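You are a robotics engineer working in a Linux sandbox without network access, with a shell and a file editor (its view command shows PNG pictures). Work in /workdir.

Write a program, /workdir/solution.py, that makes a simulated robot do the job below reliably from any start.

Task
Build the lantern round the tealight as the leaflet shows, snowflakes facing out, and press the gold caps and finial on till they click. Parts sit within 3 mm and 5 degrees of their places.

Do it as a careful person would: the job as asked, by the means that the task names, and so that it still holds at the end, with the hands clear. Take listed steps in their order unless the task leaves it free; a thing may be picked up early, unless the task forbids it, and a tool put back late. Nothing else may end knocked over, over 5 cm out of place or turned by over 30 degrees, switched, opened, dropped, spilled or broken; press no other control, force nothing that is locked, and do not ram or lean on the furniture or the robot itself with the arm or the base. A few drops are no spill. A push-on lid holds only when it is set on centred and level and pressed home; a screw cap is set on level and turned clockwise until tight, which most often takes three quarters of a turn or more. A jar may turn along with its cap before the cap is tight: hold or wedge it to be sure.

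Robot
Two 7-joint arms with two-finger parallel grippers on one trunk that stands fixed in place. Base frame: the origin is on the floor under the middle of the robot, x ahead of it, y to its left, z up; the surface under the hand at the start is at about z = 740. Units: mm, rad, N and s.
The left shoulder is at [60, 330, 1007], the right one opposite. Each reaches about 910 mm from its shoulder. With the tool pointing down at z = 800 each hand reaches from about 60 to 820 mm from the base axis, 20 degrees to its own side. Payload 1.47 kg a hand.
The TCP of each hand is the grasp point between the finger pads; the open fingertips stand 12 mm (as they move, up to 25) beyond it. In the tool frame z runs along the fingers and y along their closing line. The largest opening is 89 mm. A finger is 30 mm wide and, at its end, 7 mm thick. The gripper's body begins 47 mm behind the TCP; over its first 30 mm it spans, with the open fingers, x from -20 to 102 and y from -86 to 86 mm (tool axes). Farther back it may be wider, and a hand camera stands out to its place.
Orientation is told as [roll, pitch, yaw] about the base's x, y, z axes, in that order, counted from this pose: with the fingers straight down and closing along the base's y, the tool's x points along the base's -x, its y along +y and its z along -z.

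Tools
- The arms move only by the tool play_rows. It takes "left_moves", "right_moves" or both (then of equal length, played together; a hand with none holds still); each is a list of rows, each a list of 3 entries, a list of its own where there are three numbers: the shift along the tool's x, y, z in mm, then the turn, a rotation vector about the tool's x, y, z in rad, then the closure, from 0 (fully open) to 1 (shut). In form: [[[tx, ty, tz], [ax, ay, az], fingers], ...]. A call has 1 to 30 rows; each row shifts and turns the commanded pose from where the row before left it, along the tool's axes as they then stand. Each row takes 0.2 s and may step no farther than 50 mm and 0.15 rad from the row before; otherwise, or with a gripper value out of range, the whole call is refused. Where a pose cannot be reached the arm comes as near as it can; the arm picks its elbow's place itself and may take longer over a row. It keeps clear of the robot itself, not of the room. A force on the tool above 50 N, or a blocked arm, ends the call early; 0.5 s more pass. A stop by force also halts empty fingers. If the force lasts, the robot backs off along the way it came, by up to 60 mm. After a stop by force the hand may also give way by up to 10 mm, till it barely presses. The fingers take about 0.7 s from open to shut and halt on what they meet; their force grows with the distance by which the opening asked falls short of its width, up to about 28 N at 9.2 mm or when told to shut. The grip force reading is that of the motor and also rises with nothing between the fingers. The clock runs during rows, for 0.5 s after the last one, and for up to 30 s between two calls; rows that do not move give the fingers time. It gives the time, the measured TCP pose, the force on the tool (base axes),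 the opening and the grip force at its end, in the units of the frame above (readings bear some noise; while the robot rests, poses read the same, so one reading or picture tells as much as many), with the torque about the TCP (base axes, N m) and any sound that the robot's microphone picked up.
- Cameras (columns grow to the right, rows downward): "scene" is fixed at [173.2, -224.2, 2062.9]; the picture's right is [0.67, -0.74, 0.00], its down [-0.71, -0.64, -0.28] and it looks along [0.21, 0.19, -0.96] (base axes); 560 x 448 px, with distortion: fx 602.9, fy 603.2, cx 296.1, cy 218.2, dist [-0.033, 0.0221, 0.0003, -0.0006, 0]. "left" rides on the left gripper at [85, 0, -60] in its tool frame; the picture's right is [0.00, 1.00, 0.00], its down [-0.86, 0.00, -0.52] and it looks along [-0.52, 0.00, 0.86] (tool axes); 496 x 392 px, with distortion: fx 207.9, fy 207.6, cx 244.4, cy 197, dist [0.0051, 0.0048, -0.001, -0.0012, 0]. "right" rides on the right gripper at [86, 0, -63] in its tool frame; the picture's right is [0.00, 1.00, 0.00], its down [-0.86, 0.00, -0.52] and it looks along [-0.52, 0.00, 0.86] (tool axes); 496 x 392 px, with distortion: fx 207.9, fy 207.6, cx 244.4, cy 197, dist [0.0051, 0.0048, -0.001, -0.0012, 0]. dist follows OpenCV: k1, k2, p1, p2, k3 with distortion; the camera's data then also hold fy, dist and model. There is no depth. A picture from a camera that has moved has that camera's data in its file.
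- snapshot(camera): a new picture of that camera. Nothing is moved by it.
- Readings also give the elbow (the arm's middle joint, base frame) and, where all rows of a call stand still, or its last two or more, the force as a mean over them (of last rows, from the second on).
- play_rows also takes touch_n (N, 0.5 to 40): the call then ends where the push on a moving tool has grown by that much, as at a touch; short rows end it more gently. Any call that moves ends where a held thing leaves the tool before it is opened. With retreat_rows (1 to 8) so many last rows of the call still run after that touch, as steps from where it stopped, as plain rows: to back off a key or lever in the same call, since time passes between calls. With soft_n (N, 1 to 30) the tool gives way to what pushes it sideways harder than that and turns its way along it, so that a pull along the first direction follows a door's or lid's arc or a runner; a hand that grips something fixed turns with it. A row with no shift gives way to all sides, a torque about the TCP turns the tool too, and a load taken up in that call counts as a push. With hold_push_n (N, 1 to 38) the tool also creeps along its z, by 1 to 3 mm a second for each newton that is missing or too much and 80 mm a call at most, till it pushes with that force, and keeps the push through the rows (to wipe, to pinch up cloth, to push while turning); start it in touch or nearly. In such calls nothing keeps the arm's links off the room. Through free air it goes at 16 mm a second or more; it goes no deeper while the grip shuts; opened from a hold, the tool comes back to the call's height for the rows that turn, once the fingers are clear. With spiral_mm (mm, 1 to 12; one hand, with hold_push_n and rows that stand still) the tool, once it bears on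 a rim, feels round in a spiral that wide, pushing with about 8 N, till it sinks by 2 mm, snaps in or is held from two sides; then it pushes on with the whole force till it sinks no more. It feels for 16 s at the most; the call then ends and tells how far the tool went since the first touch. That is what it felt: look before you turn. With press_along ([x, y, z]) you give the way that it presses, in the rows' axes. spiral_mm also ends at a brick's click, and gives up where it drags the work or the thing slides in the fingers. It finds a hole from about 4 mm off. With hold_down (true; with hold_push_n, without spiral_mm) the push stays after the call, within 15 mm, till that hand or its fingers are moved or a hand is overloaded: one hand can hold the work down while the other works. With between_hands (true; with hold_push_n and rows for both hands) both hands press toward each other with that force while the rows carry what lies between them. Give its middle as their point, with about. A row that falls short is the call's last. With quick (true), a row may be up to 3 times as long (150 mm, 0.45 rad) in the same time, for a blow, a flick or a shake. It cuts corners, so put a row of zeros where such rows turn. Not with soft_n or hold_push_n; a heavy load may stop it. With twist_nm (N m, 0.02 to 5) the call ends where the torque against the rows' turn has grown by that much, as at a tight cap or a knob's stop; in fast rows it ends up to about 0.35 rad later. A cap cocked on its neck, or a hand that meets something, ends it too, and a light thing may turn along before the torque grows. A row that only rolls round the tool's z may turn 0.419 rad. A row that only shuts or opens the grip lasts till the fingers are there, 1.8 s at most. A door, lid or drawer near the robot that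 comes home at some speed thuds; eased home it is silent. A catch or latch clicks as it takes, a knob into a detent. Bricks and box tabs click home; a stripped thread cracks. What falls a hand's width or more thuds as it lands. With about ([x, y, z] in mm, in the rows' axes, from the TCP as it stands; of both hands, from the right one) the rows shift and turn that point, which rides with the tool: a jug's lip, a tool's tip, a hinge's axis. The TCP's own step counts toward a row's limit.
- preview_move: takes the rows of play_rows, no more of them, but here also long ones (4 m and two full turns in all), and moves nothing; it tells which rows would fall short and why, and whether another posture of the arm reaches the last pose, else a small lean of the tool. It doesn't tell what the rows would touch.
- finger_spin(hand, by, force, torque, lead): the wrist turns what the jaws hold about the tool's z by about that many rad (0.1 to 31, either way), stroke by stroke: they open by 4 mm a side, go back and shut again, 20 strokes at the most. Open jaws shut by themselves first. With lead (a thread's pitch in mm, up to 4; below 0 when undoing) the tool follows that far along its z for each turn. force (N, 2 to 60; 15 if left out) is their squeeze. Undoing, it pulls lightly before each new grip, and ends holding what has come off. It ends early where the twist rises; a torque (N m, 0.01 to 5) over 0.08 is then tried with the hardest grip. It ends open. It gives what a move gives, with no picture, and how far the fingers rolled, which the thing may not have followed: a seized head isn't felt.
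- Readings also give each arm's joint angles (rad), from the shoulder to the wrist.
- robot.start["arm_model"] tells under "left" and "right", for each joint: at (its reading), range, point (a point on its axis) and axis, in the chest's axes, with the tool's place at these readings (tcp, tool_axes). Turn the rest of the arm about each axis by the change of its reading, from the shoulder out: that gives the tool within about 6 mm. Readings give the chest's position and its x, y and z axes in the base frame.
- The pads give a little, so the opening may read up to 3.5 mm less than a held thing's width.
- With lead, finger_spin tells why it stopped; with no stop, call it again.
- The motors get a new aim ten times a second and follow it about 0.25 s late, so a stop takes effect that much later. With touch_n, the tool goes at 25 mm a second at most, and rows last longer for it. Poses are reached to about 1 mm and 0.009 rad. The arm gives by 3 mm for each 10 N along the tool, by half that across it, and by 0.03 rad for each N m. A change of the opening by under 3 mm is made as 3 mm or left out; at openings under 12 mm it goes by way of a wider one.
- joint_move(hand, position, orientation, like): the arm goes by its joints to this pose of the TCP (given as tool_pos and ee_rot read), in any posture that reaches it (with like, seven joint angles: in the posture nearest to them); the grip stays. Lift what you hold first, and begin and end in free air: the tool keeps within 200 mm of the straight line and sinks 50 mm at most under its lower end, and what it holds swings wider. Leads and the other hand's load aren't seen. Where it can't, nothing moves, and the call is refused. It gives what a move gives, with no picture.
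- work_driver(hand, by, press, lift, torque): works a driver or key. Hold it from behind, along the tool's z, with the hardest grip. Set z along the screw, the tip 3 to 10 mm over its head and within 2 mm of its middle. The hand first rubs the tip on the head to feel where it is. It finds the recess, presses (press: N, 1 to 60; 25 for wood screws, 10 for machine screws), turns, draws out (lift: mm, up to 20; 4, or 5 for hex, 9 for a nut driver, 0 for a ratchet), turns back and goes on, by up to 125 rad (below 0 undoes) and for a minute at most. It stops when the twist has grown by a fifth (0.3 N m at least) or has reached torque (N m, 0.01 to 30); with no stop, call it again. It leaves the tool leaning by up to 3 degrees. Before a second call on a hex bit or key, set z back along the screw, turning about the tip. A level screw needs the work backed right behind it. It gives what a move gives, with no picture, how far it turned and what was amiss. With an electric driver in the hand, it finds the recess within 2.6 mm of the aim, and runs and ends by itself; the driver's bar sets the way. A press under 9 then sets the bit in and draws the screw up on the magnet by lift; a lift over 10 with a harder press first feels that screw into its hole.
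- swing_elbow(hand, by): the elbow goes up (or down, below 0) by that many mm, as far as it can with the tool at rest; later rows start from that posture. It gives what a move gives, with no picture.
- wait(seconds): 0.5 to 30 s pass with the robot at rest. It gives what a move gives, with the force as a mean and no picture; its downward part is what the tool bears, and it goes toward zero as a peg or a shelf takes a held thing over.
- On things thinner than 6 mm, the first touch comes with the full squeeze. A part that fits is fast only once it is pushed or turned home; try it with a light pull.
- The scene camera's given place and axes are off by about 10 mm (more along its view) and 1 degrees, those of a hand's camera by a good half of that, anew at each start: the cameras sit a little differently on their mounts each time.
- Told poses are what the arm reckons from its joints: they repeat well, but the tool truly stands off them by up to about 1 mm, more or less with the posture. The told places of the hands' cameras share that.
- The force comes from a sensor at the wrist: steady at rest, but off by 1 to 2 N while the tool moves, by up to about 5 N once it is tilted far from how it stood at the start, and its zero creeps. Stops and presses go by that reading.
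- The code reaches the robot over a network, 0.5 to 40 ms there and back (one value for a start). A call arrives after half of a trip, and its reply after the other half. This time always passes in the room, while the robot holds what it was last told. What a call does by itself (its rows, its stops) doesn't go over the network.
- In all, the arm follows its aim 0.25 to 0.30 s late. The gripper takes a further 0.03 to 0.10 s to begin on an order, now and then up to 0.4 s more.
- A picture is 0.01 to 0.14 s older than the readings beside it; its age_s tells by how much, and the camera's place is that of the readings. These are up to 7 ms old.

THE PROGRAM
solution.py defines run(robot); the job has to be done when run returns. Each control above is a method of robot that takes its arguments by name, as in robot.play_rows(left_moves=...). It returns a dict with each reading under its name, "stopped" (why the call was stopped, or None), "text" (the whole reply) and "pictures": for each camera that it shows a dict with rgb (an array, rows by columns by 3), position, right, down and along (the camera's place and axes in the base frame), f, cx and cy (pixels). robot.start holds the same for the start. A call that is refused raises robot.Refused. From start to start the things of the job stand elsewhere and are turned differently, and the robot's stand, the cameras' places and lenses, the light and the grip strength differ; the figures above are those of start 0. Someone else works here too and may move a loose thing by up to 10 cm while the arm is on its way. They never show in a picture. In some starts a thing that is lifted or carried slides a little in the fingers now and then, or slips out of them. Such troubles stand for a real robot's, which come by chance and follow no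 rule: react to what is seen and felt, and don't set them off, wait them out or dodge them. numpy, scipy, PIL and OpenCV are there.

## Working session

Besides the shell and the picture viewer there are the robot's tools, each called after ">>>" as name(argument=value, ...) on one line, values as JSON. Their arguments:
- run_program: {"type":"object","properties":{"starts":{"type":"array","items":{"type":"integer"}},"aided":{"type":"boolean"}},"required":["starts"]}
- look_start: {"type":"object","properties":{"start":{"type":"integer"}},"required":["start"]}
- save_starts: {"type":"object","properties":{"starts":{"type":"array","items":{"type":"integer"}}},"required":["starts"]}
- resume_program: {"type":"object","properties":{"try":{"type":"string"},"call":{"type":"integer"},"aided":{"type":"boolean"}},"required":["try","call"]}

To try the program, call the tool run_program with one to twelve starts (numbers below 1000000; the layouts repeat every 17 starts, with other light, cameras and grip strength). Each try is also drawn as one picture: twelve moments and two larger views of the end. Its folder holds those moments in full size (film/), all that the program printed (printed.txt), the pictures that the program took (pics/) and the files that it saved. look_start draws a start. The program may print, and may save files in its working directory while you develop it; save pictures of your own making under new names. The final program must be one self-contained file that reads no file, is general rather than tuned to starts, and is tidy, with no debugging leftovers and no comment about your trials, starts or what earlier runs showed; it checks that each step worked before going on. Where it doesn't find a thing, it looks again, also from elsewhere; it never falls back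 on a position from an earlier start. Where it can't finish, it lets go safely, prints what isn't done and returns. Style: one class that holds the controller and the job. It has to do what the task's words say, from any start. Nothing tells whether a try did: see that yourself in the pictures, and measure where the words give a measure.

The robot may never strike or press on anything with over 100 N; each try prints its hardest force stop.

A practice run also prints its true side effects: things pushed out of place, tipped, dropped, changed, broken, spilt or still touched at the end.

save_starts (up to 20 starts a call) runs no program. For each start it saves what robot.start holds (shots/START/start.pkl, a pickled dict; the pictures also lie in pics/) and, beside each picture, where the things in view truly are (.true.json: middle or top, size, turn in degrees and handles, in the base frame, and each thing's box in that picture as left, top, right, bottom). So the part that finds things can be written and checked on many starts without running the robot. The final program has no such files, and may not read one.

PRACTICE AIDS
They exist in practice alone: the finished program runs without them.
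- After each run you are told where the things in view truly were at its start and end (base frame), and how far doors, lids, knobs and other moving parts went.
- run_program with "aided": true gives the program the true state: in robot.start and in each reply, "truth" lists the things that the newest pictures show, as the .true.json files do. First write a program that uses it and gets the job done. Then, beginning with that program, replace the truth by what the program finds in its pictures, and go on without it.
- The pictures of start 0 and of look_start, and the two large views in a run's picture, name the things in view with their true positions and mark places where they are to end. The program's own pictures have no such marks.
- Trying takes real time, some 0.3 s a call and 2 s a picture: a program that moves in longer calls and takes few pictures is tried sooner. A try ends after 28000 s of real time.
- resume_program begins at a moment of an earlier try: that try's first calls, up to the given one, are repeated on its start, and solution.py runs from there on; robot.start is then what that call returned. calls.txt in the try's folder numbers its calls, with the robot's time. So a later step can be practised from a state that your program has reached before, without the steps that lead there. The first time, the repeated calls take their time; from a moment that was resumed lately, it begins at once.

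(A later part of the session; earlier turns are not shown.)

```bash
cd /workdir; cat src/85_skills.py
```

```text
    # ------------------------------------------------------------ taking and setting down

    def sight_part(self, hand, part, shift, turn, enough):
        """Corrects a part's pose by a picture from the hand that goes for it; tells whether it may be there."""
        view, before, fits = self.look(hand), part.pose, []
        for aside, reach in ((0, 5), (0, 2), (1.5, 2), (-1.5, 2)):
            part.pose = pose(aside * view.tool[:3, 1]) @ before
            fits.append((self.refine(part, [view], shift, turn, (reach, min(reach, 3), 2, 2)), part.pose, abs(aside)))
        sights, part.pose, _ = max(fits, key=lambda each: support(each[0]) - each[2] / 25)
        distance = norm(apply(part.pose - before, part.kind.middle))
        self.log("sight", part.kind.name, hand.name, support(sights), len(sights[0].support), distance, sights=sights)
        hidden, share = len(sights[0].support) < 12, support(sights)
        if hidden or share < 0.4:
            part.pose = before
        return hidden or (share > enough and distance < (10 if share > 0.65 else 5))

    def grasp(self, hand, part, hold, width, shift=(2, 2, 0.4), turn=(0.003, 0.003, 0.04), enough=0.45):
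        """Brings the fingers round a part and shuts them; tells whether it was still there to be had.

        Fingers that touch down early take the part as it is, if enough of it is between them.
        """
        self.set_fingers(hand, width + SPARE)
        self.travel(hand, withdrawn(part.kind, part.pose @ inv(hold), BACK))
        if not self.sight_part(hand, part, shift, turn, enough):
            return False
        tool = part.pose @ inv(hold)
        if not self.move(hand, [withdrawn(part.kind, tool, BACK - 8), tool], 5, touch_n=5):
            hold = inv(withdrawn(part.kind, tool, apart(tool, self.tool(hand))[0] + 1.5)) @ part.pose
            self.log("short", (inv(tool) @ self.tool(hand))[:3, 3])
        depth = fingertip(width) - apply(hold, part.kind.shape.points)[:, 2].min()
        if (apart(part.pose @ inv(hold), tool)[0] < np.clip(depth, 0.1, 8) and self.sight_part(
                hand, part, np.multiply(shift, 0.4), np.multiply(turn, 0.4), enough / 2)):
            self.settle(hand, part.pose @ inv(hold), within=0.7)
            if part.kind is PANEL and width > 2:
                hold = up(-self.feel_ground(hand, width)) @ hold
            found = self.set_fingers(hand, 0)
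            self.log("width", found)
            if max(width - 2.5, 0.7) < found < width + 1.5:
                hand.part, hand.hold, hand.width = part, hold, width
                return True
        self.failed_grasps.append(tool)
        self.back_off(hand, part.kind, width)
        return False

    def feel_ground(self, hand, width):
        """Goes so deep that the fingertips will brush the ground as they shut; returns how far it went."""
        start = hand.aim
        self.move(hand, [start @ up(10)], 1, touch_n=3)
        self.move(hand, [self.tool(hand) @ up(fingertip(WIDEST) - fingertip(width) + 0.8)])
        self.log("felt", (inv(start) @ hand.aim)[2, 3])
        return (inv(start) @ hand.aim)[2, 3]

    def back_off(self, hand, kind, width):
        """Opens the fingers and draws them back, or up if they meet something."""
        self.set_fingers(hand, width + SPARE)
        raised = up(2) @ hand.aim
        if not self.move(hand, [withdrawn(kind, raised, distance) for distance in (2, BACK)], 5, touch_n=8):
            self.log("back off stopped", self.reading(hand, "wrist_force"))
            self.move(hand, [up(BACK) @ hand.aim], 5, touch_n=12)

    def release(self, hand):
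        part, hand.part = hand.part, None
        part.pose = self.tool(hand) @ hand.hold
        self.back_off(hand, part.kind, hand.width)

    def pick(self, choice):
        """Takes a part where it rests and lifts it."""
        hand, part = choice.hand, choice.part
        hold = choice.hold @ inv(choice.shift)
        self.make_room(hand, [part.pose @ inv(hold)])
        if not self.grasp(hand, part, hold, choice.width):
            self.lose(part)
            raise Trouble(f"the {part.kind.name} was not where it had been seen")
        hand.hold, self.failed_grasps = hand.hold @ choice.shift, []
        self.move(hand, [up(LIFT) @ hand.aim], 8)

    def set_down(self, hand, tilts):
        """Sets the held part on a free spot of the mat, tilted by one of these angles; tells whether it could.

        A tilted part is laid with its top toward the robot; it finds its own rest, and has to be looked for.
        """
        part, kind = hand.part, hand.part.kind
        turns = (round_about(12)[:, None, None] @ pitched(tilts)[:, None] @ kind.symmetry).reshape(-1, 4, 4)
        foot = (turns[:, 2, :3] @ kind.shape.points.T).min(1)
        fingers = np.concatenate([hand_boxes(hand.width + more) for more in (3, SPARE)])
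        gap = np.maximum(0, foot + 1.2 - lowest((turns @ inv(hand.hold))[:, None] @ fingers))
        cost = gap / 2 + 3 * np.arccos(turns[:, 2, 2].clip(-1, 1)) + 3 * turns[:, 0, 2]
        cost += np.where(gap < 15 * np.any(tilts) + 0.01, self.chance.random(len(gap)), np.inf)
        spots = self.free_spots(part)
        goals = (spots[:, None] @ up(gap - foot) @ turns).reshape(-1, 4, 4)
        best = self.best_goal(hand, goals, LIFT, np.tile(cost, len(spots)))
        if best is None:
            return False
        tool = goals[best] @ inv(hand.hold)
        self.make_room(hand, [tool])
        self.travel(hand, up(LIFT) @ tool)
        self.measure(hand, [self.look(hand)])
        self.move(hand, [up(10) @ goals[best] @ inv(hand.hold)], 10)
        self.lower(hand, 13, 1, 3)
        self.log("set down", goals[best][:3, 3], goals[best][:3, 2], self.height(hand, goals[best]))
        self.release(hand)
        part.pose = goals[best]
        if part.pose[2, 2] < 0.999:
            self.lose(part)
        return True

    def let_go(self, hand):
        """Leaves whatever the fingers hold on a free spot of the mat; returns that spot."""
        spot = self.free_spots(hand.part)[0]
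        self.move(hand, [up(40) @ hand.aim], 8, touch_n=8)
        self.travel(hand, spot @ up(150) @ yawed(np.pi) @ DOWN)
        self.lower(hand, 120, 5, 3)
        self.set_fingers(hand, WIDEST)
        hand.part = None
        self.move(hand, [up(60) @ hand.aim], 8)
        return spot[:3, 3]

    def nudge(self, part):
        """Pushes a part that cannot be taken hold of with shut fingertips; tells whether it could."""
        cost, hand, tool, shift = min(self.pushes(part), key=lambda push: push[0], default=[np.inf] * 4)
        if np.isfinite(cost):
            self.log("nudge", hand.name, cost, apply(part.pose, part.kind.middle), shift, tool[:3, 2])
            self.set_fingers(hand, 0)
            self.make_room(hand, [tool, pose(shift) @ tool])
            self.travel(hand, tool @ up(-25))
            if self.move(hand, [tool], 4, touch_n=4) and part.kind is PANEL:
                self.lower(hand, 3, 1, 2)
            self.move(hand, [pose(shift) @ hand.aim], 5, touch_n=9)
            self.move(hand, [pose(-5 * unit(shift)) @ hand.aim @ up(-back) for back in (1, 25)], 8)
            part.pose = pose(shift) @ part.pose
        return np.isfinite(cost)

    def fetch(self, kind, seat):
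        """Takes a loose part for a seat: one that has fallen first, as it may be in the way."""
        parts = [part for part in self.loose(kind) if kind in (POST, PANEL) and part.pose[2, 2] < 0.99] or self.loose(kind)
        choice = self.choose(parts, seat)
        if not (choice or self.nudge(parts[-1])) and len(parts) < len(self.loose(kind)):
            choice = self.choose(self.loose(kind), seat)
        if not choice:
            self.lose(parts[-1])
            raise Trouble(f"a {kind.name} cannot be taken hold of where it is seen")
        self.pick(choice)

    def hand_over(self, giver, seat):
        """Passes the held part to the other hand, in a grasp that brings it nearer to its seat."""
        taker, part, kind = self.other(giver), giver.part, giver.part.kind
        if kind not in PASSABLE:
            return False
        cost = self.onward(part, seat, True)[int(taker is self.hands[1])]
        cost = np.where(self.fit_together(kind, inv(giver.hold), giver.width), cost, np.inf).ravel()
        holds = inv(kind.symmetry[:, None] @ kind.tools).reshape(-1, 4, 4)
        for grasp in cost.argsort()[:min(12, np.isfinite(cost).sum())]:
            place = self.meeting(giver, holds[grasp])
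            if place is not None:
                break
        else:
            return False
        self.log("hand over", giver.name, cost[grasp], place[:3, 3], place[:3, 2])
        tool = place @ inv(giver.hold)
        self.make_room(giver, [tool])
        self.travel(giver, tool)
        self.measure(giver, self.views_of_load(giver, [tool], apply(place, kind.middle), kind is PANEL))
        part.pose = self.tool(giver) @ giver.hold
        if not self.grasp(taker, part, holds[grasp], kind.widths[0], 1.5, 0.015, 0.25):
            raise Trouble(f"the {taker.name} hand missed the {kind.name}")
        self.release(giver)
        return True

    # ------------------------------------------------------------ building

    def observe(self, hand, tools, target):
        """Sets the other hand where it sees a point from the side while this one works there."""
        watcher = self.other(hand)
        joints = postures(hand.arm, np.array(tools))[0]
        busy = arm_boxes(hand.arm, joints, self.carried(hand)).reshape(-1, 4, 4)
        covers = box_planes(np.concatenate([self.things(), self.body(hand, load=False)]))
        spots, joints, cost = self.viewpoints(watcher, target, (230, 300), (-1.1, -0.75, 0.75, 1.1))
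        eyes = (spots @ inv(watcher.camera.pose))[:, :3, 3]
        across = abs(unit(eyes - target) @ hand.aim[:3, 1])
        cost = (cost / 3 - 4 * np.minimum(across, 0.8) + norm(eyes - target, axis=1) / 150
                + abs(joints - self.reading(watcher, "joint angles")).sum(1) / 12)
        clear = clearance(arm_boxes(watcher.arm, joints, self.carried(watcher)), busy, 40) > 35
        order = [i for i in cost.argsort()
                 if clear[i] and across[i] > 0.35 and not blocked(target[None], eyes[i], covers)[0]]
        for i in order[:4]:
            with suppress(Trouble):
                self.travel(watcher, spots[i])
                return True
        self.make_room(hand, tools)
        return False

    def views_of_load(self, hand, tools, target, watched):
        """Pictures of a held part by its own hand and, if it is to be watched, by the other."""
        watching = watched and self.observe(hand, tools, target)
        return [self.look(each) for each in [hand] + [self.other(hand)] * watching]

    def fit_lantern(self, views, chains):
        """Fits the base and what sits on it to the views, from poses round about if need be.

        Returns the base's pose and its support; the lantern as it is known follows that pose.
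        """
        def trial(start, reaches):
            base.prior = start
            for each in sum(chains, [base]):
                each.pose = each.prior
            fit(sights, reaches)
            return support(sights), base.pose

        for again in (True, True, True, False):
            base, sights = link(EYE, (1.5, 1.5, 0.6), (0.002, 0.002, 0.01)), []
            for view, chain in zip(views, chains):
                sights.append(self.sight(view, BASE.rods, chain + [base], [self.base]))
                sights += [self.sight(view, part.kind.shape, chain + [base, link(part.seat)], [part])
                           for part in self.parts if part.seat is not None and part.kind is not PANEL]
            share, found = trial(self.base.pose, (5, 3, 2, 2))
            self.log("lantern", share, (found - self.base.pose)[:3, 3], round(turn_of(inv(self.base.pose) @ found)[2] * 1000), sights=sights if share < 0.7 else None)
            if share > 0.68 or not again:
                break
            starts = [self.base.pose @ pose((x, y, 0), (0, 0, yaw))
                      for x, y, yaw in product((0, 6, -6), (0, 6, -6), (0, 0.1, -0.1))]
            better, other = max((trial(start, (9, 6, 4, 3, 2)) for start in starts), key=lambda each: each[0])
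            if better < share + 0.04:
                share, found = trial(found, (3, 2))
                break
            self.follow(other)
        if share > 0.55:
            self.follow(found)
        return found, share

    def measure(self, hand, views, final=True, placing=False):
        """Fits the lantern and the held part to the views; returns the base's pose as this hand has it."""
        kind, tool = hand.part.kind, self.tool(hand)
        chains = [[hand.camera, link(inv(tool))] if view.hand is hand else world_chain(view, 1.0) for view in views]
        base, standing = self.fit_lantern(views, chains) if placing else (None, 0)
        pads = up(fingertip(hand.width) - 8) @ pitched(np.arctan2(-tool[2, 0], -tool[2, 2]))
        sights = [self.sight(view, kind.shape, [link(chained(chain) @ tool)], [hand.part])
                  for view, chain in zip(views, chains)]

        def trial(hold, shift, turn, reaches):
            grip = [link(pads, (shift, 0.3, shift), (0.005, turn, 0.005)), link(inv(pads) @ hold)]
            for sight in sights:
                sight.chain[1:] = grip
            fit(sights, reaches)
            slid, turned = apart(pads, chained(grip) @ inv(hand.hold) @ pads)
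            doubt = 0.07 * np.tanh(slid / 2.5) + 0.1 * np.tanh(turned / 0.05)
            return Record(share=support(sights), merit=support(sights) - doubt, hold=chained(grip))

        trials = [trial(pads @ pose((x, 0, z), (0, turn, 0)) @ inv(pads) @ hand.hold, 1.8, 0.01 + abs(turn) / 3, (5, 3))
                  for x, z, turn in product([0] + both(4, 8), (0, 4, 8, 12, 17), [0] + both(0.08, 0.22))
                  if turn == 0 or abs(x) + z < 9]
        trials = [trial(each.hold, 0.7, 0.015, (3, 2, 2)) for each in sorted(trials, key=lambda each: -each.merit)[:3]]
        best = max([trial(hand.hold, 0.5, 0.01, (5, 3, 2, 2))] + trials, key=lambda each: each.merit)
        change = inv(pads) @ best.hold @ inv(hand.hold) @ pads  #dev
        first = trial(hand.hold, 0.5, 0.01, (5, 3, 2, 2)).share; trial(best.hold, 0.005, 0.0001, (2,))  #dev
        self.log("measure", len(views), first, best.share, "SLID" * int(norm(change[:3, 3]) > 2.5), "grip", change[::2, 3], round(turn_of(change)[1] * 1000), sights=sights)
        moved = norm(apply(best.hold, kind.shape.points) - apply(hand.hold, kind.shape.points), axis=1).max()
        sure = moved < 2.5 and best.share > kind.seen - 0.1
        if sure or final:
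            hand.hold = best.hold
        return Record(base=base, sure=sure and standing > 0.6)

    def lower(self, hand, depth, stride, push):
        """Goes straight down till the hand pushes that hard; tells whether it went all the way."""
        return self.move(hand, [up(-depth) @ hand.aim], stride, touch_n=push)

    def height(self, hand, goal):
        """How far the held part is over its goal."""
        return (self.tool(hand) @ hand.hold - goal)[2, 3]

    def enter(self, hand, goal, patient):
        """Feels for the way in, always at the likeliest spot that no touch has ruled out."""
        kind, rim = hand.part.kind, 0
        spots = np.array(list(product(np.arange(-4, 4.1, 0.5), np.arange(-4, 4.1, 0.5), [0])))
        chance = np.exp(-norm(spots, axis=1) ** 2 / 3)
        fits = norm(spots[:, None] - spots, axis=2) < kind.play
        for attempt in range(8 if patient else 3):
            mouth = pose(spots[(fits @ chance).argmax()] + (0, 0, kind.entry + rim + 2.5)) @ goal @ inv(hand.hold)
            self.move(hand, [up(0.5 if attempt else HOVER - 3) @ mouth], 8)
            if attempt or self.move(hand, [mouth], 2.5, touch_n=3.5):
                self.settle(hand, mouth, hand.hold[:3, 3])
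                self.lower(hand, min(kind.entry, 7) + rim + 2.5, 1, 3.5)
            offset = (self.tool(hand) @ hand.hold - goal)[:3, 3] - (0, 0, kind.entry)
            self.log("entered", offset, self.reading(hand, "wrist_force"))
            if offset[2] < -3:
                return True
            chance[norm((spots - offset)[:, :2], axis=1) < kind.play] *= 0.15
            rim = max(0, offset[2])
            self.move(hand, [up(3) @ hand.aim])
            if rim > 2.5 and not patient:
                break
        return False

    def slide_home(self, hand, goal):
        """Slides a part that has found its way in down to its seat; tells whether it got there.

        A panel may have slid along the fingers unseen, and so arrives early.
        """
        for push in (4, 9):
            if self.height(hand, goal) > 12:
                self.lower(hand, self.height(hand, goal) - 5, 5, push + 3)
            if self.height(hand, goal) < 18:
                self.lower(hand, max(self.height(hand, goal), 0) + 3, 1, push)
            self.log("seated", self.height(hand, goal), self.reading(hand, "wrist_force"), (self.tool(hand) @ hand.hold - goal)[:2, 3])
            if self.height(hand, goal) < 2.8:
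                return True
        return self.height(hand, goal) < 16 and hand.part.kind in (POST, PANEL)

    def press(self, hand, forces, clicks):
        """Presses straight down, harder step by step, till there are more clicks than these."""
        def push(force):
            self.move(hand, [hand.aim] * 5, hold_push_n=force, press_along=(-hand.aim[2, :3]).tolist())
            hand.aim = self.tool(hand)
            self.log("press", force, hand.aim[2, 3], self.reading(hand, "wrist_force"), self.state.get("heard"))

        for force in forces:
            if self.clicks == clicks:
                push(force)
        push(1.5)

    def press_home(self, part, clicks):
        """Presses a cap or the finial from above with shut fingertips, till there are more clicks than these."""
        kind = part.kind
        tools = np.concatenate([part.pose @ kind.symmetry @ press.tool for press in kind.presses])
        cost = np.array([self.rate(hand, part, tools, 0, 12) for hand in self.hands])
        cost += 2 * np.repeat([press.cost for press in kind.presses], len(kind.symmetry))
        for _ in range(2):
            if self.clicks > clicks or not np.isfinite(cost.min()):
                return
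            which, best = np.unravel_index(cost.argmin(), cost.shape)
            hand, tool = self.hands[which], tools[best]
            self.log("press home", hand.name, cost.min(), tool[:3, 2])
            cost[which, apart(tool, tools)[1] < 0.6] += 3
            self.set_fingers(hand, 0)
            self.make_room(hand, [tool])
            self.travel(hand, up(12) @ tool)
            self.settle(hand, up(12) @ tool)
            if not self.lower(hand, 16, 2, 3):
                self.press(hand, (15, 22, 29, 34, 38, 38), clicks)
            self.move(hand, [up(15) @ hand.aim], 5)

    def place(self, hand, seat):
        """Brings the held part down on its seat and lets go of it.

        The other hand looks on if the part's own hand is not sure of it; that sees a panel only edge on.
        """
        part, kind, clicks = hand.part, hand.part.kind, self.clicks
        for watched in (kind is PANEL, True):
            home = self.base.pose @ seat @ inv(hand.hold)
            hover = up(kind.entry + HOVER) @ home
            tools = [hover, home, withdrawn(kind, home, BACK)]
            self.make_room(hand, tools)
            self.travel(hand, hover)
            foot = apply(self.base.pose @ seat, (0, 0, kind.entry + HOVER))
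            seen = self.measure(hand, self.views_of_load(hand, tools, foot, watched), watched, True)
            goal = seen.base @ seat
            if (seen.sure or watched) and self.best_goal(hand, up([1.5]) @ goal, kind.entry) is not None:
                if self.enter(hand, goal, watched):
                    break
        else:
            raise Trouble(f"the {kind.name} does not find its way in")
        if kind in (CAP, FINIAL):
            self.press(hand, (8, 15), clicks)
        elif not self.slide_home(hand, goal):
            self.move(hand, [up(kind.entry + HOVER - self.height(hand, goal)) @ hand.aim], 8)
            raise Trouble(f"the {kind.name} does not go home")
        self.release(hand)
        if kind in (CAP, FINIAL) and self.clicks == clicks:
            part.pose = goal
            self.press_home(part, clicks)
            if self.clicks == clicks:
                self.lose(part)
                raise Trouble(f"the {kind.name} does not click")
        part.seat, part.pose = seat, self.base.pose @ seat

    def follow(self, base):
        """Moves the lantern, as it is known, level to where its base was seen."""
        shift = (base - self.base.pose)[:3, 3] * (1, 1, 0)
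        moved = pose(shift) @ self.base.pose @ yawed(turn_of(inv(self.base.pose) @ base)[2])
        for part in self.parts:
            if part.seat is not None:
                part.pose = moved @ part.seat

    def filled(self, kind, seat):
        return any(part.kind is kind and part.seat is not None and norm((part.seat - seat)[:3, 3]) < 5
                   for part in self.parts)

    def advance(self, kind, seat):
        """Takes the next step toward getting a part of this kind onto a seat."""
        hand = next((hand for hand in self.hands if hand.part), None)
        if hand:
            best = self.best_goal(hand, self.base.pose @ seat @ kind.symmetry, kind.entry + HOVER)
            if best is not None:
                hand.hold = hand.hold @ inv(kind.symmetry[best])
                self.place(hand, seat)
            elif not ((kind is not PANEL and self.set_down(hand, [0])) or self.hand_over(hand, seat)
                      or self.set_down(hand, np.radians([15, 30, 90, 105]))):
                raise Trouble(f"the {kind.name} cannot be set down as it is held")
        elif self.loose(kind) and self.last_seen is None:
            self.fetch(kind, seat)
        else:
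            self.search(kind)
            if not (self.loose(kind) or self.filled(kind, seat)):
                raise Trouble(f"no {kind.name} is to be found")

    def install(self, kind, seat):
        """Gets a part of this kind onto a seat, going on from whatever each step has left."""
        troubles = []
        for _ in range(40):
            if self.filled(kind, seat):
                return
            try:
                self.advance(kind, seat)
            except Trouble as trouble:
                self.log("TROUBLE", trouble)
                troubles.append(str(trouble).split(":")[0])
                if troubles.count(troubles[-1]) > (2 if "stopped" in troubles[-1] else 4):
                    raise
        raise Trouble(f"the {kind.name} cannot be brought to its place")

    def pull_base(self):
        """Slides the base a little nearer, by a rod, if it stands far out or has a part close behind it."""
        base, middle = self.base, self.base.pose[:3, 3]
        behind = pose(middle) @ box((40, 170), 110, 40)
        if middle[0] < FAR and not within(np.array([part.pose[:3, 3] for part in self.parts]), [behind]).any():
            return
        shifts = pose(np.outer(np.arange(12, 39, 2), (-1, 0, 0)))
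        swept = (shifts @ pose(middle) @ box((-100, 0), 66, (2, 30)))[:, None]
        shifts = shifts[clearance(swept, self.things([base])) > 0]
        places = base.pose @ BASE.symmetry
        cost = np.array([self.rate_grasps(hand, base, places, 0) + BASE.costs[:, None] for hand in self.hands])
        cost += 2 * abs((places @ BASE.tools[:, None])[..., 1, 1]) + (places @ BASE.tools[:, None])[..., 0, 3] / 100
        which, grasp, place = np.unravel_index(cost.argmin(), cost.shape)
        hand, hold = self.hands[which], inv(BASE.symmetry[place] @ BASE.tools[grasp])
        if len(shifts) and np.isfinite(cost.min()):
            self.make_room(hand, shifts @ base.pose @ inv(hold))
            level = base.pose
            if self.grasp(hand, base, hold, BASE.widths[grasp]):
                self.move(hand, [shifts[-1] @ hand.aim], 3, touch_n=15)
                self.release(hand)
            base.pose, moved = level, base.pose
            self.follow(moved)
            self.view_lantern()

    def twist(self, hand, post):
        """By how much a hand's camera sees a post turned on its rod; the post's pose follows."""
        view, square, fits = self.look(hand), self.base.pose @ post.seat, []
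        for start in square @ yawed([0] + both(0.1)):
            post.pose = start
            fits.append((support(self.refine(post, [view], (1, 1, 0.4), (0.004, 0.004, 0.06), (3, 2, 2, 2))), post.pose))
        share, post.pose = max(fits, key=lambda each: each[0])
        self.log("twist", hand.name, square[:3, 3], share, [(round(float(s), 2), round(float(np.degrees(turn_of(inv(square) @ p)[2])), 1)) for s, p in fits])
        return turn_of(inv(square) @ post.pose)[2]

    def square_up(self, post):
        """Turns a post back by its outer ribs if the panels have twisted it on its rod."""
        tools = np.concatenate([post.pose @ round_about(4) @ rib.tool for rib in POST.ribs])
        cost = np.array([self.rate(hand, post, tools, 18, 0) for hand in self.hands])
        cost += np.repeat([rib.cost for rib in POST.ribs], 4)
        which, best = np.unravel_index(cost.argmin(), cost.shape)
        hand, hold = self.hands[which], inv(tools[best]) @ post.pose
        self.log("square", hand.name, cost.min(), tools[best][:3, 2], tools[best][:3, 0])
        for _ in range(3 * np.isfinite(cost.min())):
            self.make_room(hand, [tools[best]])
            self.set_fingers(hand, 18 + SPARE)
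            self.travel(hand, tools[best] @ up(-25))
            if abs(self.twist(hand, post)) < 0.035:
                break
            if self.grasp(hand, post, hold, 18, (1, 1, 0.4)):
                hand.part = None
                twist = turn_of(inv(self.base.pose @ post.seat) @ self.tool(hand) @ hold)[2]
                self.move(hand, [hand.aim @ hold @ yawed(-twist) @ inv(hold)] * 2)
                self.log("turned", float(np.degrees(twist)), self.reading(hand, "wrist_force"))
                self.back_off(hand, POST, 18)

    def view_lantern(self):
        """Looks at the lantern from all round to find afresh where it stands; returns the pictures."""
        views = self.look_closer(apply(self.base.pose, (0, 0, 70)), (230, 270))
        if not views or self.fit_lantern(views, [world_chain(view) for view in views])[1] < 0.5:
            raise Trouble("the lantern is not where it stood")
        return views

    def inspect(self, kind):
        """Checks by sight that the parts of a kind sit on their seats, and forgets those that do not."""
        views = self.view_lantern()
        for part in [part for part in self.parts if part.kind is kind and part.seat is not None]:
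            known = self.parts
            self.parts = [other for other in known if other is not part]
            if self.at_seat(kind, part.seat, views, 0.45):
                self.parts = known
            else:
                self.last_seen = apply(part.pose, kind.middle)

    def build(self):
        self.pull_base()
        for kind, seats in STEPS:
            for _ in range(3):
                if all(self.filled(kind, seat) for seat in seats):
                    break
                for seat in sorted(seats, key=lambda seat: -(self.base.pose @ seat)[0, 3]):
                    self.install(kind, seat)
                self.inspect(kind)
            if not all(self.filled(kind, seat) for seat in seats):
                raise Trouble(f"a {kind.name} does not stay on its seat")
            for post in [part for part in self.parts if part.kind is POST and kind is PANEL]:
                with suppress(Trouble):
                    self.square_up(post)
                post.pose = self.base.pose @ post.seat

    def stand_clear(self):
        """Sets down what is still held, and takes both hands away."""
        for hand in self.hands:
            with suppress(Trouble):
                if hand.part and not (self.set_down(hand, [0]) or self.set_down(hand, np.radians([15, 90, 180]))):
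                    self.let_go(hand)
        for hand in self.hands:
            with suppress(Trouble):
                self.park(hand)

    def run(self):
        try:
            self.take_stock(self.calibrate())
            self.build()
            print("The lantern is built.")
        except (Trouble, self.robot.Refused) as trouble:
            left = [kind.name for kind, seats in STEPS for seat in seats if not self.filled(kind, seat)]
            print(f"Not finished: {trouble}. Not in place: {', '.join(left)}.")
        self.stand_clear()
```

```bash
cd /workdir; cat dev/mc.py; cat src/40_shapes.py
```

```text
# mc.py kind n seed: how often a part dropped along its carry can be taken or pushed free
from t import *
name,N,seed=sys.argv[1],int(sys.argv[2]),int(sys.argv[3]); kind=dict(post=POST,panel=PANEL,tealight=TEALIGHT,frame=FRAME,cap=CAP,roof=ROOF,finial=FINIAL)[name]
rng=np.random.default_rng(seed); res=[]; t0=time.time()
def rest(kind):
    H=ConvexHull(kind.shape.points); com=kind.middle*(0.55 if kind is ROOF else 1)
    eq=np.unique(H.equations.round(2),axis=0); out=[]
    for e in eq:
        R=pose(turn=Rotation.align_vectors([(0,0,-1)],[e[:3]])[0].as_rotvec()); P=apply(R,kind.shape.points); R=up(-P[:,2].min())@R
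        P=apply(R,kind.shape.points); F=np.float32(P[P[:,2]<0.7,:2]); c=apply(R,com)
        if cv2.pointPolygonTest(cv2.convexHull(F),c[:2].tolist(),True)>(-0.3 if kind.radius<30 else 3): out.append(pose((-c[0],-c[1],0))@R)
    return out
RS=rest(kind); tilts=np.round([np.degrees(np.arccos(r[2,2].clip(-1,1)))/10 for r in RS])
for i in range(N):
    k=int(rng.integers(17)); b,r=world(k); b.log=lambda *a,**k:0; b.pull_base(); stage(b,kind)
    for h in b.hands: b.park(h)
    seats=sorted(SEATS[kind.name],key=lambda s:-(b.base.pose@s)[0,3]); m=int(rng.integers(len(seats)))
    L=b.loose(kind); L=[L[j] for j in rng.permutation(len(L))]
    for p,s in zip(L[:m],seats): p.seat=s; p.pose=b.base.pose@s
    p,seat=L[m],seats[m]; a,z=p.pose[:2,3].copy(),(b.base.pose@seat)[:2,3]
    for _ in range(500):
        xy=a+(z-a)*rng.random()+rng.normal(size=2)*35
        T=rng.choice([t for t in np.unique(tilts) if not(kind is POST and t!=9)]); R=RS[rng.choice(np.flatnonzero(tilts==T))]
        g=b.ground(np.r_[xy,0])
        if kind.radius<30 and abs(xy-b.base.pose[:2,3]).max()<58 and kind is TEALIGHT: g+=16
        p.pose=pose((*xy,g+.1))@yawed(rng.random()*7)@R
        if b.on_mat(np.r_[xy,0],-10) and not within(apply(p.pose,kind.shape.points),grown(b.things([p],furniture=False),.5)).any() and clearance((p.pose@kind.boxes)[None],b.things([p],furniture=False))[0]>-3*(kind is not PANEL): break
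    else: continue
    s=''; P0=p.pose
    for n in range(9):
        if b.choose([p],seat): s+='T'; break
        c,h,tool,sh=min(b.pushes(p),key=lambda p:p[0],default=[np.inf]*4)
        if not np.isfinite(c):
            if m+1<len(seats) and kind in(POST,PANEL):
                q=[q for q in b.loose(kind) if q is not p][0]; q.seat=seat; q.pose=b.base.pose@seat; m+=1; seat=seats[m]; s+='o'; continue
            s+='X'; break
        if s.count('p')>3: s+='X'; break
        s+='p'; p.pose=pose(sh-15*unit(sh))@p.pose
    res.append(s)
    if s[-1]!='T': print(' stuck',k,m,s,(apply(P0,kind.middle)-b.base.pose[:3,3]).round(),P0[:3,2],flush=True)
import collections; print(name,dict(collections.Counter(res)),f'{time.time()-t0:.0f}s')

# ---------------------------------------------------------------- the parts

def lathe(profile, sides=24, at=(0, 0)):
    """Corners of a round solid, or with four sides a square one, from (half width, z) pairs."""
    angles = (np.arange(sides) + 0.5) * 2 * np.pi / sides
    ring = np.c_[np.cos(angles), np.sin(angles)] / np.cos(np.pi / sides) ** (1 if sides == 4 else 0.7)
    return np.array([(*(half * spoke + at), z) for half, z in profile for spoke in ring])


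def corners(block):
    return apply(block, np.array(list(product((-1.0, 1.0), repeat=3))))


def make_shape(solids, marks=(), spacing=4.0):
    """Points along the edges of convex solids, and along loops drawn on faces that look up."""
    edges, planes, faces = [], [], []
    for points in solids:
        hull = ConvexHull(points)
        planes.append(np.unique(hull.equations.round(5), axis=0))
        faces.append(np.concatenate([points[hull.simplices], hull.equations[:, None, :3]], 1))
        for face, (ends, neighbours) in enumerate(zip(hull.simplices, hull.neighbors)):
            for corner, other in enumerate(neighbours):
                normals = hull.equations[[face, other], :3]
                if face < other and normals[0] @ normals[1] < 0.9999:
                    edges.append((*points[np.delete(ends, corner)], normals))
    for loop in marks:
        edges += [(a, b, np.array([(0, 0, 1.0), (0, 0, -1.0)]))
                  for a, b in zip(loop, np.roll(loop, 1, 0))]
    samples = []
    for a, b, normals in edges:
        count = max(1, round(norm(b - a) / spacing))
        samples += [(a + (b - a) * (i + 0.5) / count, unit(b - a), *normals) for i in range(count)]
    samples = np.array(samples)
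    return Record(points=samples[:, 0], along=samples[:, 1], normals=samples[:, 2:], planes=planes,
                  crease=(samples[:, 2] * samples[:, 3]).sum(1) < 0.75, faces=np.concatenate(faces))


def surface(kind, count, chance):
    """Points spread over the outside of a part, and the normals there."""
    faces = kind.shape.faces
    areas = norm(np.cross(faces[:, 1] - faces[:, 0], faces[:, 2] - faces[:, 0]), axis=1)
    faces = chance.choice(faces, 10 * count, p=areas / areas.sum())
    points, normals = (chance.dirichlet((1, 1, 1), len(faces))[..., None] * faces[:, :3]).sum(1), faces[:, 3]
    bare = within(points, grown(kind.boxes, 2))
    for planes in kind.shape.planes:
        bare &= ((points + 0.1 * normals) @ planes[:, :3].T + planes[:, 3] > 0).any(1)
    return points[bare][:count], normals[bare][:count]


def make_grasps(width, spots, tilts, depths, sideways=(0,), flips=(0,), extra=0.0, frame=EYE):
    """Tool poses in a part's frame that pinch a spot along y (the part's, or that of a frame in it).

    The tool leans by a tilt (degrees) from straight down; the spot lies a depth behind the
    fingertips and so far sideways on the pads.
    """
    grasps = []
    for spot, tilt, depth, side, flip in product(spots, tilts, depths, sideways, flips):
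        tool = (frame @ pose(spot) @ pitched(np.radians(tilt)) @ DOWN
                @ yawed(flip * np.pi) @ pose((-side, 0, depth - fingertip(width))))
        cost = extra + abs(tilt) / 30 + abs(side) / 8 + abs(spot[0]) / 30 + (max(depths) - depth) ** 1.5 / 5
        grasps.append(Record(tool=tool, width=width, cost=cost))
    return grasps


def endwise(length, depths):
    """Grasps of a round part by its two ends."""
    return make_grasps(length, [(0, 0, 0)], [0], depths, [0] + both(5, 10), (0, 1), 2,
                       up(length / 2) @ pose(turn=(np.pi / 2, 0, 0)))


def edgewise():
    """Grasps of a flat-lying panel by its long edges, from either face; leaning pads use their lower corners."""
    return [make_grasps(80, [(0, 0, 0)], [tilt], [-1.5], [13 * np.sign(tilt) * (2 * flip - 1)], [flip],
                        5 + height / 20, up(height) @ pose(turn=(side, 0, 0)) @ yawed(np.pi / 2))[0]
            for side, height, tilt, flip in product(both(np.pi / 2), (50, 68, 86), [0] + both(15, 30), (0, 1))]


def withdrawn(kind, tools, distance):
    """Tool poses that far out on the way to a part: straight above a small one, else back along the fingers."""
    return up(distance) @ tools if kind.radius < 30 else tools @ up(-distance)


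def probes(colours, inside, outside=(), turns=1):
    """Points that show one of the colours if a part is there, and points that should not."""
    result = []
    for points, weight in ((inside, 1.0), (outside, -0.8)):
        points = [apply(turn, np.array(point, float)) for point in points for turn in round_about(turns)]
        result += [(colours, point, weight / len(points)) for point in points]
    return result


def either_way_up(height, turns):
    """The symmetries of a part that looks the same upside down and after that many even turns."""
    return np.concatenate([round_about(turns), up(height) @ pitched(np.pi) @ round_about(turns)])


def lying(middle, height, tilt=90, headings=12):
    """Poses of a part on its side, with a point of its axis that high over the origin."""
    return up(height) @ round_about(headings) @ pitched(np.radians(tilt)) @ up(-middle)


def both(*sizes):
    return [sign * size for size in sizes for sign in (1, -1)]


def make_kinds():
    """The kit. A part's frame has its origin in the middle of its foot and z up.

    entry: how far above its seat a part first meets what guides it; play: how far it may
    be off to the side there.
    """
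    rods = list(product((46, -46), repeat=2))
    anyhow = pose(turn=Rotation.create_group("I").as_rotvec())
    rib = np.vstack([lathe([(3.75, 6), (3.75, 94)], 4, (5.25, 5.25)), lathe([(3, 0), (3, 100)], 4, (6, 6))])
    face, beside = (list(product((-32, 0, 32), y, (24, 48, 80))) for y in ([0], [-14, 14]))
    mat = Record(name="mat", shape=make_shape([corners(box(*MAT_HALF, (0, MAT_THICKNESS)))], [], 15),
                 boxes=[box(*MAT_HALF, (0, MAT_THICKNESS))])
    base = Record(
        name="base", colours=[WOOD], symmetry=round_about(4), rests=round_about(36)[:9],
        probes=probes([WOOD], [(54, 54, 16), (54, 0, 16), (34, 0, 16), (8, 8, 16)],
                      [(72, y, 16) for y in (-45, 0, 45)], 4),
        shape=make_shape([lathe([(61.5, 0), (61.5, 16)], 4)],
                         [lathe([(20, 22)]), lathe([(24, 22)])], 6),
        rods=make_shape([lathe([(2.5, 16), (2.5, 128), (1.3, 132)], 4, at) for at in rods], [], 4),
        boxes=[box(62, 62, (0, 16)), box(24, 24, (16, 22))]
        + [pose((x, y, 0)) @ box(2.5, 2.5, (16, 132)) for x, y in rods],
        grasps=make_grasps(5, [(x, 46, 112) for x in both(46)], [0] + both(15), [14], flips=(0, 1)))
    tealight = Record(
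        name="tealight", colours=[LIGHT], symmetry=round_about(24), entry=6, play=0.9, seen=0.5, rests=EYE[None],
        probes=probes([LIGHT], [(13, 0, 16)], [(29, 0, 16)], 8) + probes([GOLD, WOOD], [(0, 0, 24)]),
        shape=make_shape([lathe([(19, 0), (19, 16)], 48)]),
        boxes=[box(19, 19, (0, 16)), box(4, 4, (16, 34))], lookalikes=pitched([0, np.pi / 2]),
        grasps=make_grasps(38, [(0, 0, 12.5)], [0] + both(8, 16), [4.5, 3], [0] + both(6))
        + make_grasps(38, [(0, 0, 9)], both(30, 45, 60, 90, 120, 150) + [180], [7, 4], [0] + both(8), extra=3))
    post = Record(
        name="post", colours=[GREY, LIGHT], symmetry=either_way_up(100, 4), entry=116, play=1.5, seen=0.65, rests=round_about(12)[:3],
        probes=probes([GREY], [(5, 5, z) for z in (16, 48, 80)], [(20, 0, z) for z in (16, 48, 80)], 4),
        shape=make_shape([apply(turn, rib) for turn in round_about(4)] + [corners(box(4.5, 4.5, (0, 100)))],
                         [lathe([(2.9, z)], 4) for z in (0, 100)], 4),
        boxes=[box(9, 9, (0, 100))], stand=[box(2.5, 2.5, (0, 20))],
        lookalikes=round_about(16)[:4], ribs=make_grasps(18, [(0, 0, 100)], [0] + both(10, 20), [10], both(19)),
        grasps=make_grasps(18, [(0, 0, 86)], [0] + both(15, 30, 45), [14])
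        + make_grasps(18, [(0, 0, 80)], both(60, 75, 90), [12, 6])
        + make_grasps(18, [(0, 0, z) for z in (12, 30, 55, 88)], both(45, 70, 90), [6], extra=2))
    panel = Record(
        name="panel", colours=[GREEN, GREY, LIGHT], symmetry=either_way_up(100, 1), entry=100, play=1.5, seen=0.6, rests=round_about(36)[:18],
        probes=probes([GREEN, GREY], face, beside) + probes([GREEN], face, beside),
        shape=make_shape([corners(box(40, 1, (0, 100)))], [], 5),
        boxes=[box(40, 1, (0, 100))], stand=[box(30, 9.5, (0, 15))], lookalikes=pitched([0, np.pi / 2]), face=np.array(face, float),
        grasps=make_grasps(2, [(x, 0, 88) for x in [0] + both(14, 28)],
                           [0] + both(12, 24, 36, 48, 60, 75), [12], flips=(0, 1))
        + make_grasps(2, [(28, 0, z) for z in (12, 50, 88)], (60, 90, 120), [12], flips=(0, 1)) + edgewise())
    frame = Record(
        name="crown frame", colours=[WOOD], symmetry=either_way_up(6, 4), entry=16, play=1.8, seen=0.65, rests=up(8) @ round_about(36)[:9],
        probes=probes([WOOD], [(52, y, 6) for y in (-30, 0, 30)] + [(54, 54, 6), (39, 0, 6)],
                      [(20, 20, 6), (20, 0, 6), (68, 40, 6), (68, -40, 6)], 4),
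        shape=make_shape([lathe([(59, 0), (59, 6)], 4)],
                         [lathe([(33, 6)], 4)] + [lathe([(3.3, 6)], 4, at) for at in rods], 6),
        boxes=round_about(4) @ box(59, (33, 59), (0, 6)), stand=round_about(4) @ box(50, (42, 50), (-8, 0)),
        lookalikes=round_about(24)[:6],
        grasps=make_grasps(26, [(0, 46, 3)], [0] + both(10), [8, 2.2, 1.2], flips=(0, 1)))
    cap = Record(
        name="cap", colours=[GOLD], symmetry=round_about(24), entry=10, play=2, seen=0.6,
        rests=[EYE, up(16) @ pitched(np.pi), *lying(8, 8), *lying(8, 8.1, 113)],
        probes=probes([GOLD], [(3, 0, 4)], [(22, 0, 4)], 8),
        shape=make_shape([lathe([(8, 0), (8, 10), (5.4, 16)])], [lathe([(3.7, 0)], 12)], 2.5),
        boxes=[box(8, 8, (0, 16))], lookalikes=anyhow,
        grasps=make_grasps(16, [(0, 0, 8)], [0] + both(7, 15, 23, 30), [5.5, 3.5, 1.5], [0] + both(3, 5, 7, 9, 11))
        + make_grasps(16, [(0, 0, 8)], both(45, 60, 75, 90, 105, 120, 150) + [180], [5.5, 4, 1.5], [0] + both(5, 10))
        + make_grasps(16, [(0, 0, 10)], [0] + both(7), [1], [0] + both(5, 10), extra=8) + endwise(16, [5.5, 3, 1.5]),
        presses=make_grasps(0, [(0, 0, 16)], [0], [0]) + make_grasps(0, [(0, 0, 16)], [10, 20, 30], [0], [-11])
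        + make_grasps(0, [(0, 0, 16)], [-10, -20, -30], [0], [11]))
    roof = Record(
        name="roof", colours=[GREEN], symmetry=round_about(4), entry=6, play=2, seen=0.55, rests=round_about(24)[:6],
        probes=probes([GREEN], [(31, 31, 8), (25, 0, 16), (5, 0, 40)],
                      [(46, 20, 8), (46, -20, 8), (32, 0, 40)], 4),
        shape=make_shape([lathe([(37, 6), (37, 8.5), (12, 30)], 4), lathe([(11, 30), (11, 46)]),
                          lathe([(30.5, 0), (32.5, 6)], 4)]),
        boxes=[box(37, 37, (0, 12)), box(28, 28, (12, 20)), box(18, 18, (20, 28)),
               box(11, 11, (28, 46)), box(2.5, 2.5, (46, 53))], lookalikes=anyhow,
        grasps=make_grasps(22, [(0, 0, 39)], [0] + both(10, 20), [7, 4.5], [0] + both(6))
        + make_grasps(22, [(0, 0, 42)], both(45, 70), [5], [0] + both(8), extra=3)
        + make_grasps(74, [(0, 0, 7)], both(60, 90, 125) + [180], [9], extra=5))
    finial = Record(
        name="finial", colours=[GOLD], symmetry=round_about(24), entry=7, play=1.5, seen=0.5,
        rests=[EYE, *lying(11, 9.9), *lying(11, 9.5, 108)],
        shape=make_shape([lathe([(9.8, 0), (10.1, 9), (9.2, 15), (1.9, 28)])], [], 2.5),
        boxes=[box(10, 10, (0, 16)), box(6, 6, (16, 28))], lookalikes=anyhow,
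        grasps=make_grasps(20, [(0, 0, 9)], [0] + both(15, 30, 45, 60, 70, 80, 90, 100, 110, 125), [7, 5, 2.5],
                           [0] + both(5, 9)) + endwise(28, [5.5, 3.5]),
        presses=make_grasps(0, [(0, 0, 28)], [0] + both(6, 12, 18, 25), [0]))
    kinds = mat, base, tealight, post, panel, frame, cap, roof, finial
    for kind in kinds:
        kind.boxes = np.array(kind.boxes)
        kind.middle = (kind.shape.points.min(0) + kind.shape.points.max(0)) / 2
        kind.radius = norm(kind.shape.points - kind.middle, axis=1).max()
    for kind in kinds[1:]:
        kind.grasps = [grasp for grasp in kind.grasps if clearance(
            (grasp.tool @ hand_boxes(grasp.width + 3))[None], kind.boxes, 1)[0] > 0.5]
        kind.tools = np.array([grasp.tool for grasp in kind.grasps])
        kind.costs = np.array([grasp.cost for grasp in kind.grasps])
        kind.widths = np.array([grasp.width for grasp in kind.grasps])
    return kinds


MAT, BASE, TEALIGHT, POST, PANEL, FRAME, CAP, ROOF, FINIAL = make_kinds()

# The leaflet's steps: a kind of part and its seats in the base's frame.
STEPS = [(TEALIGHT, [up(16)]),
         (POST, round_about(4) @ pose((46, 46, 16))),
         (PANEL, round_about(4) @ pose((0, 46, 16))),
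         (FRAME, [up(116)]),
         (CAP, round_about(4) @ pose((46, 46, 122))),
         (ROOF, [up(116)]),
         (FINIAL, [up(162)])]
SEATS = {kind.name: seats for kind, seats in STEPS}
PASSABLE = POST, PANEL, ROOF                # large enough to go from hand to hand
```

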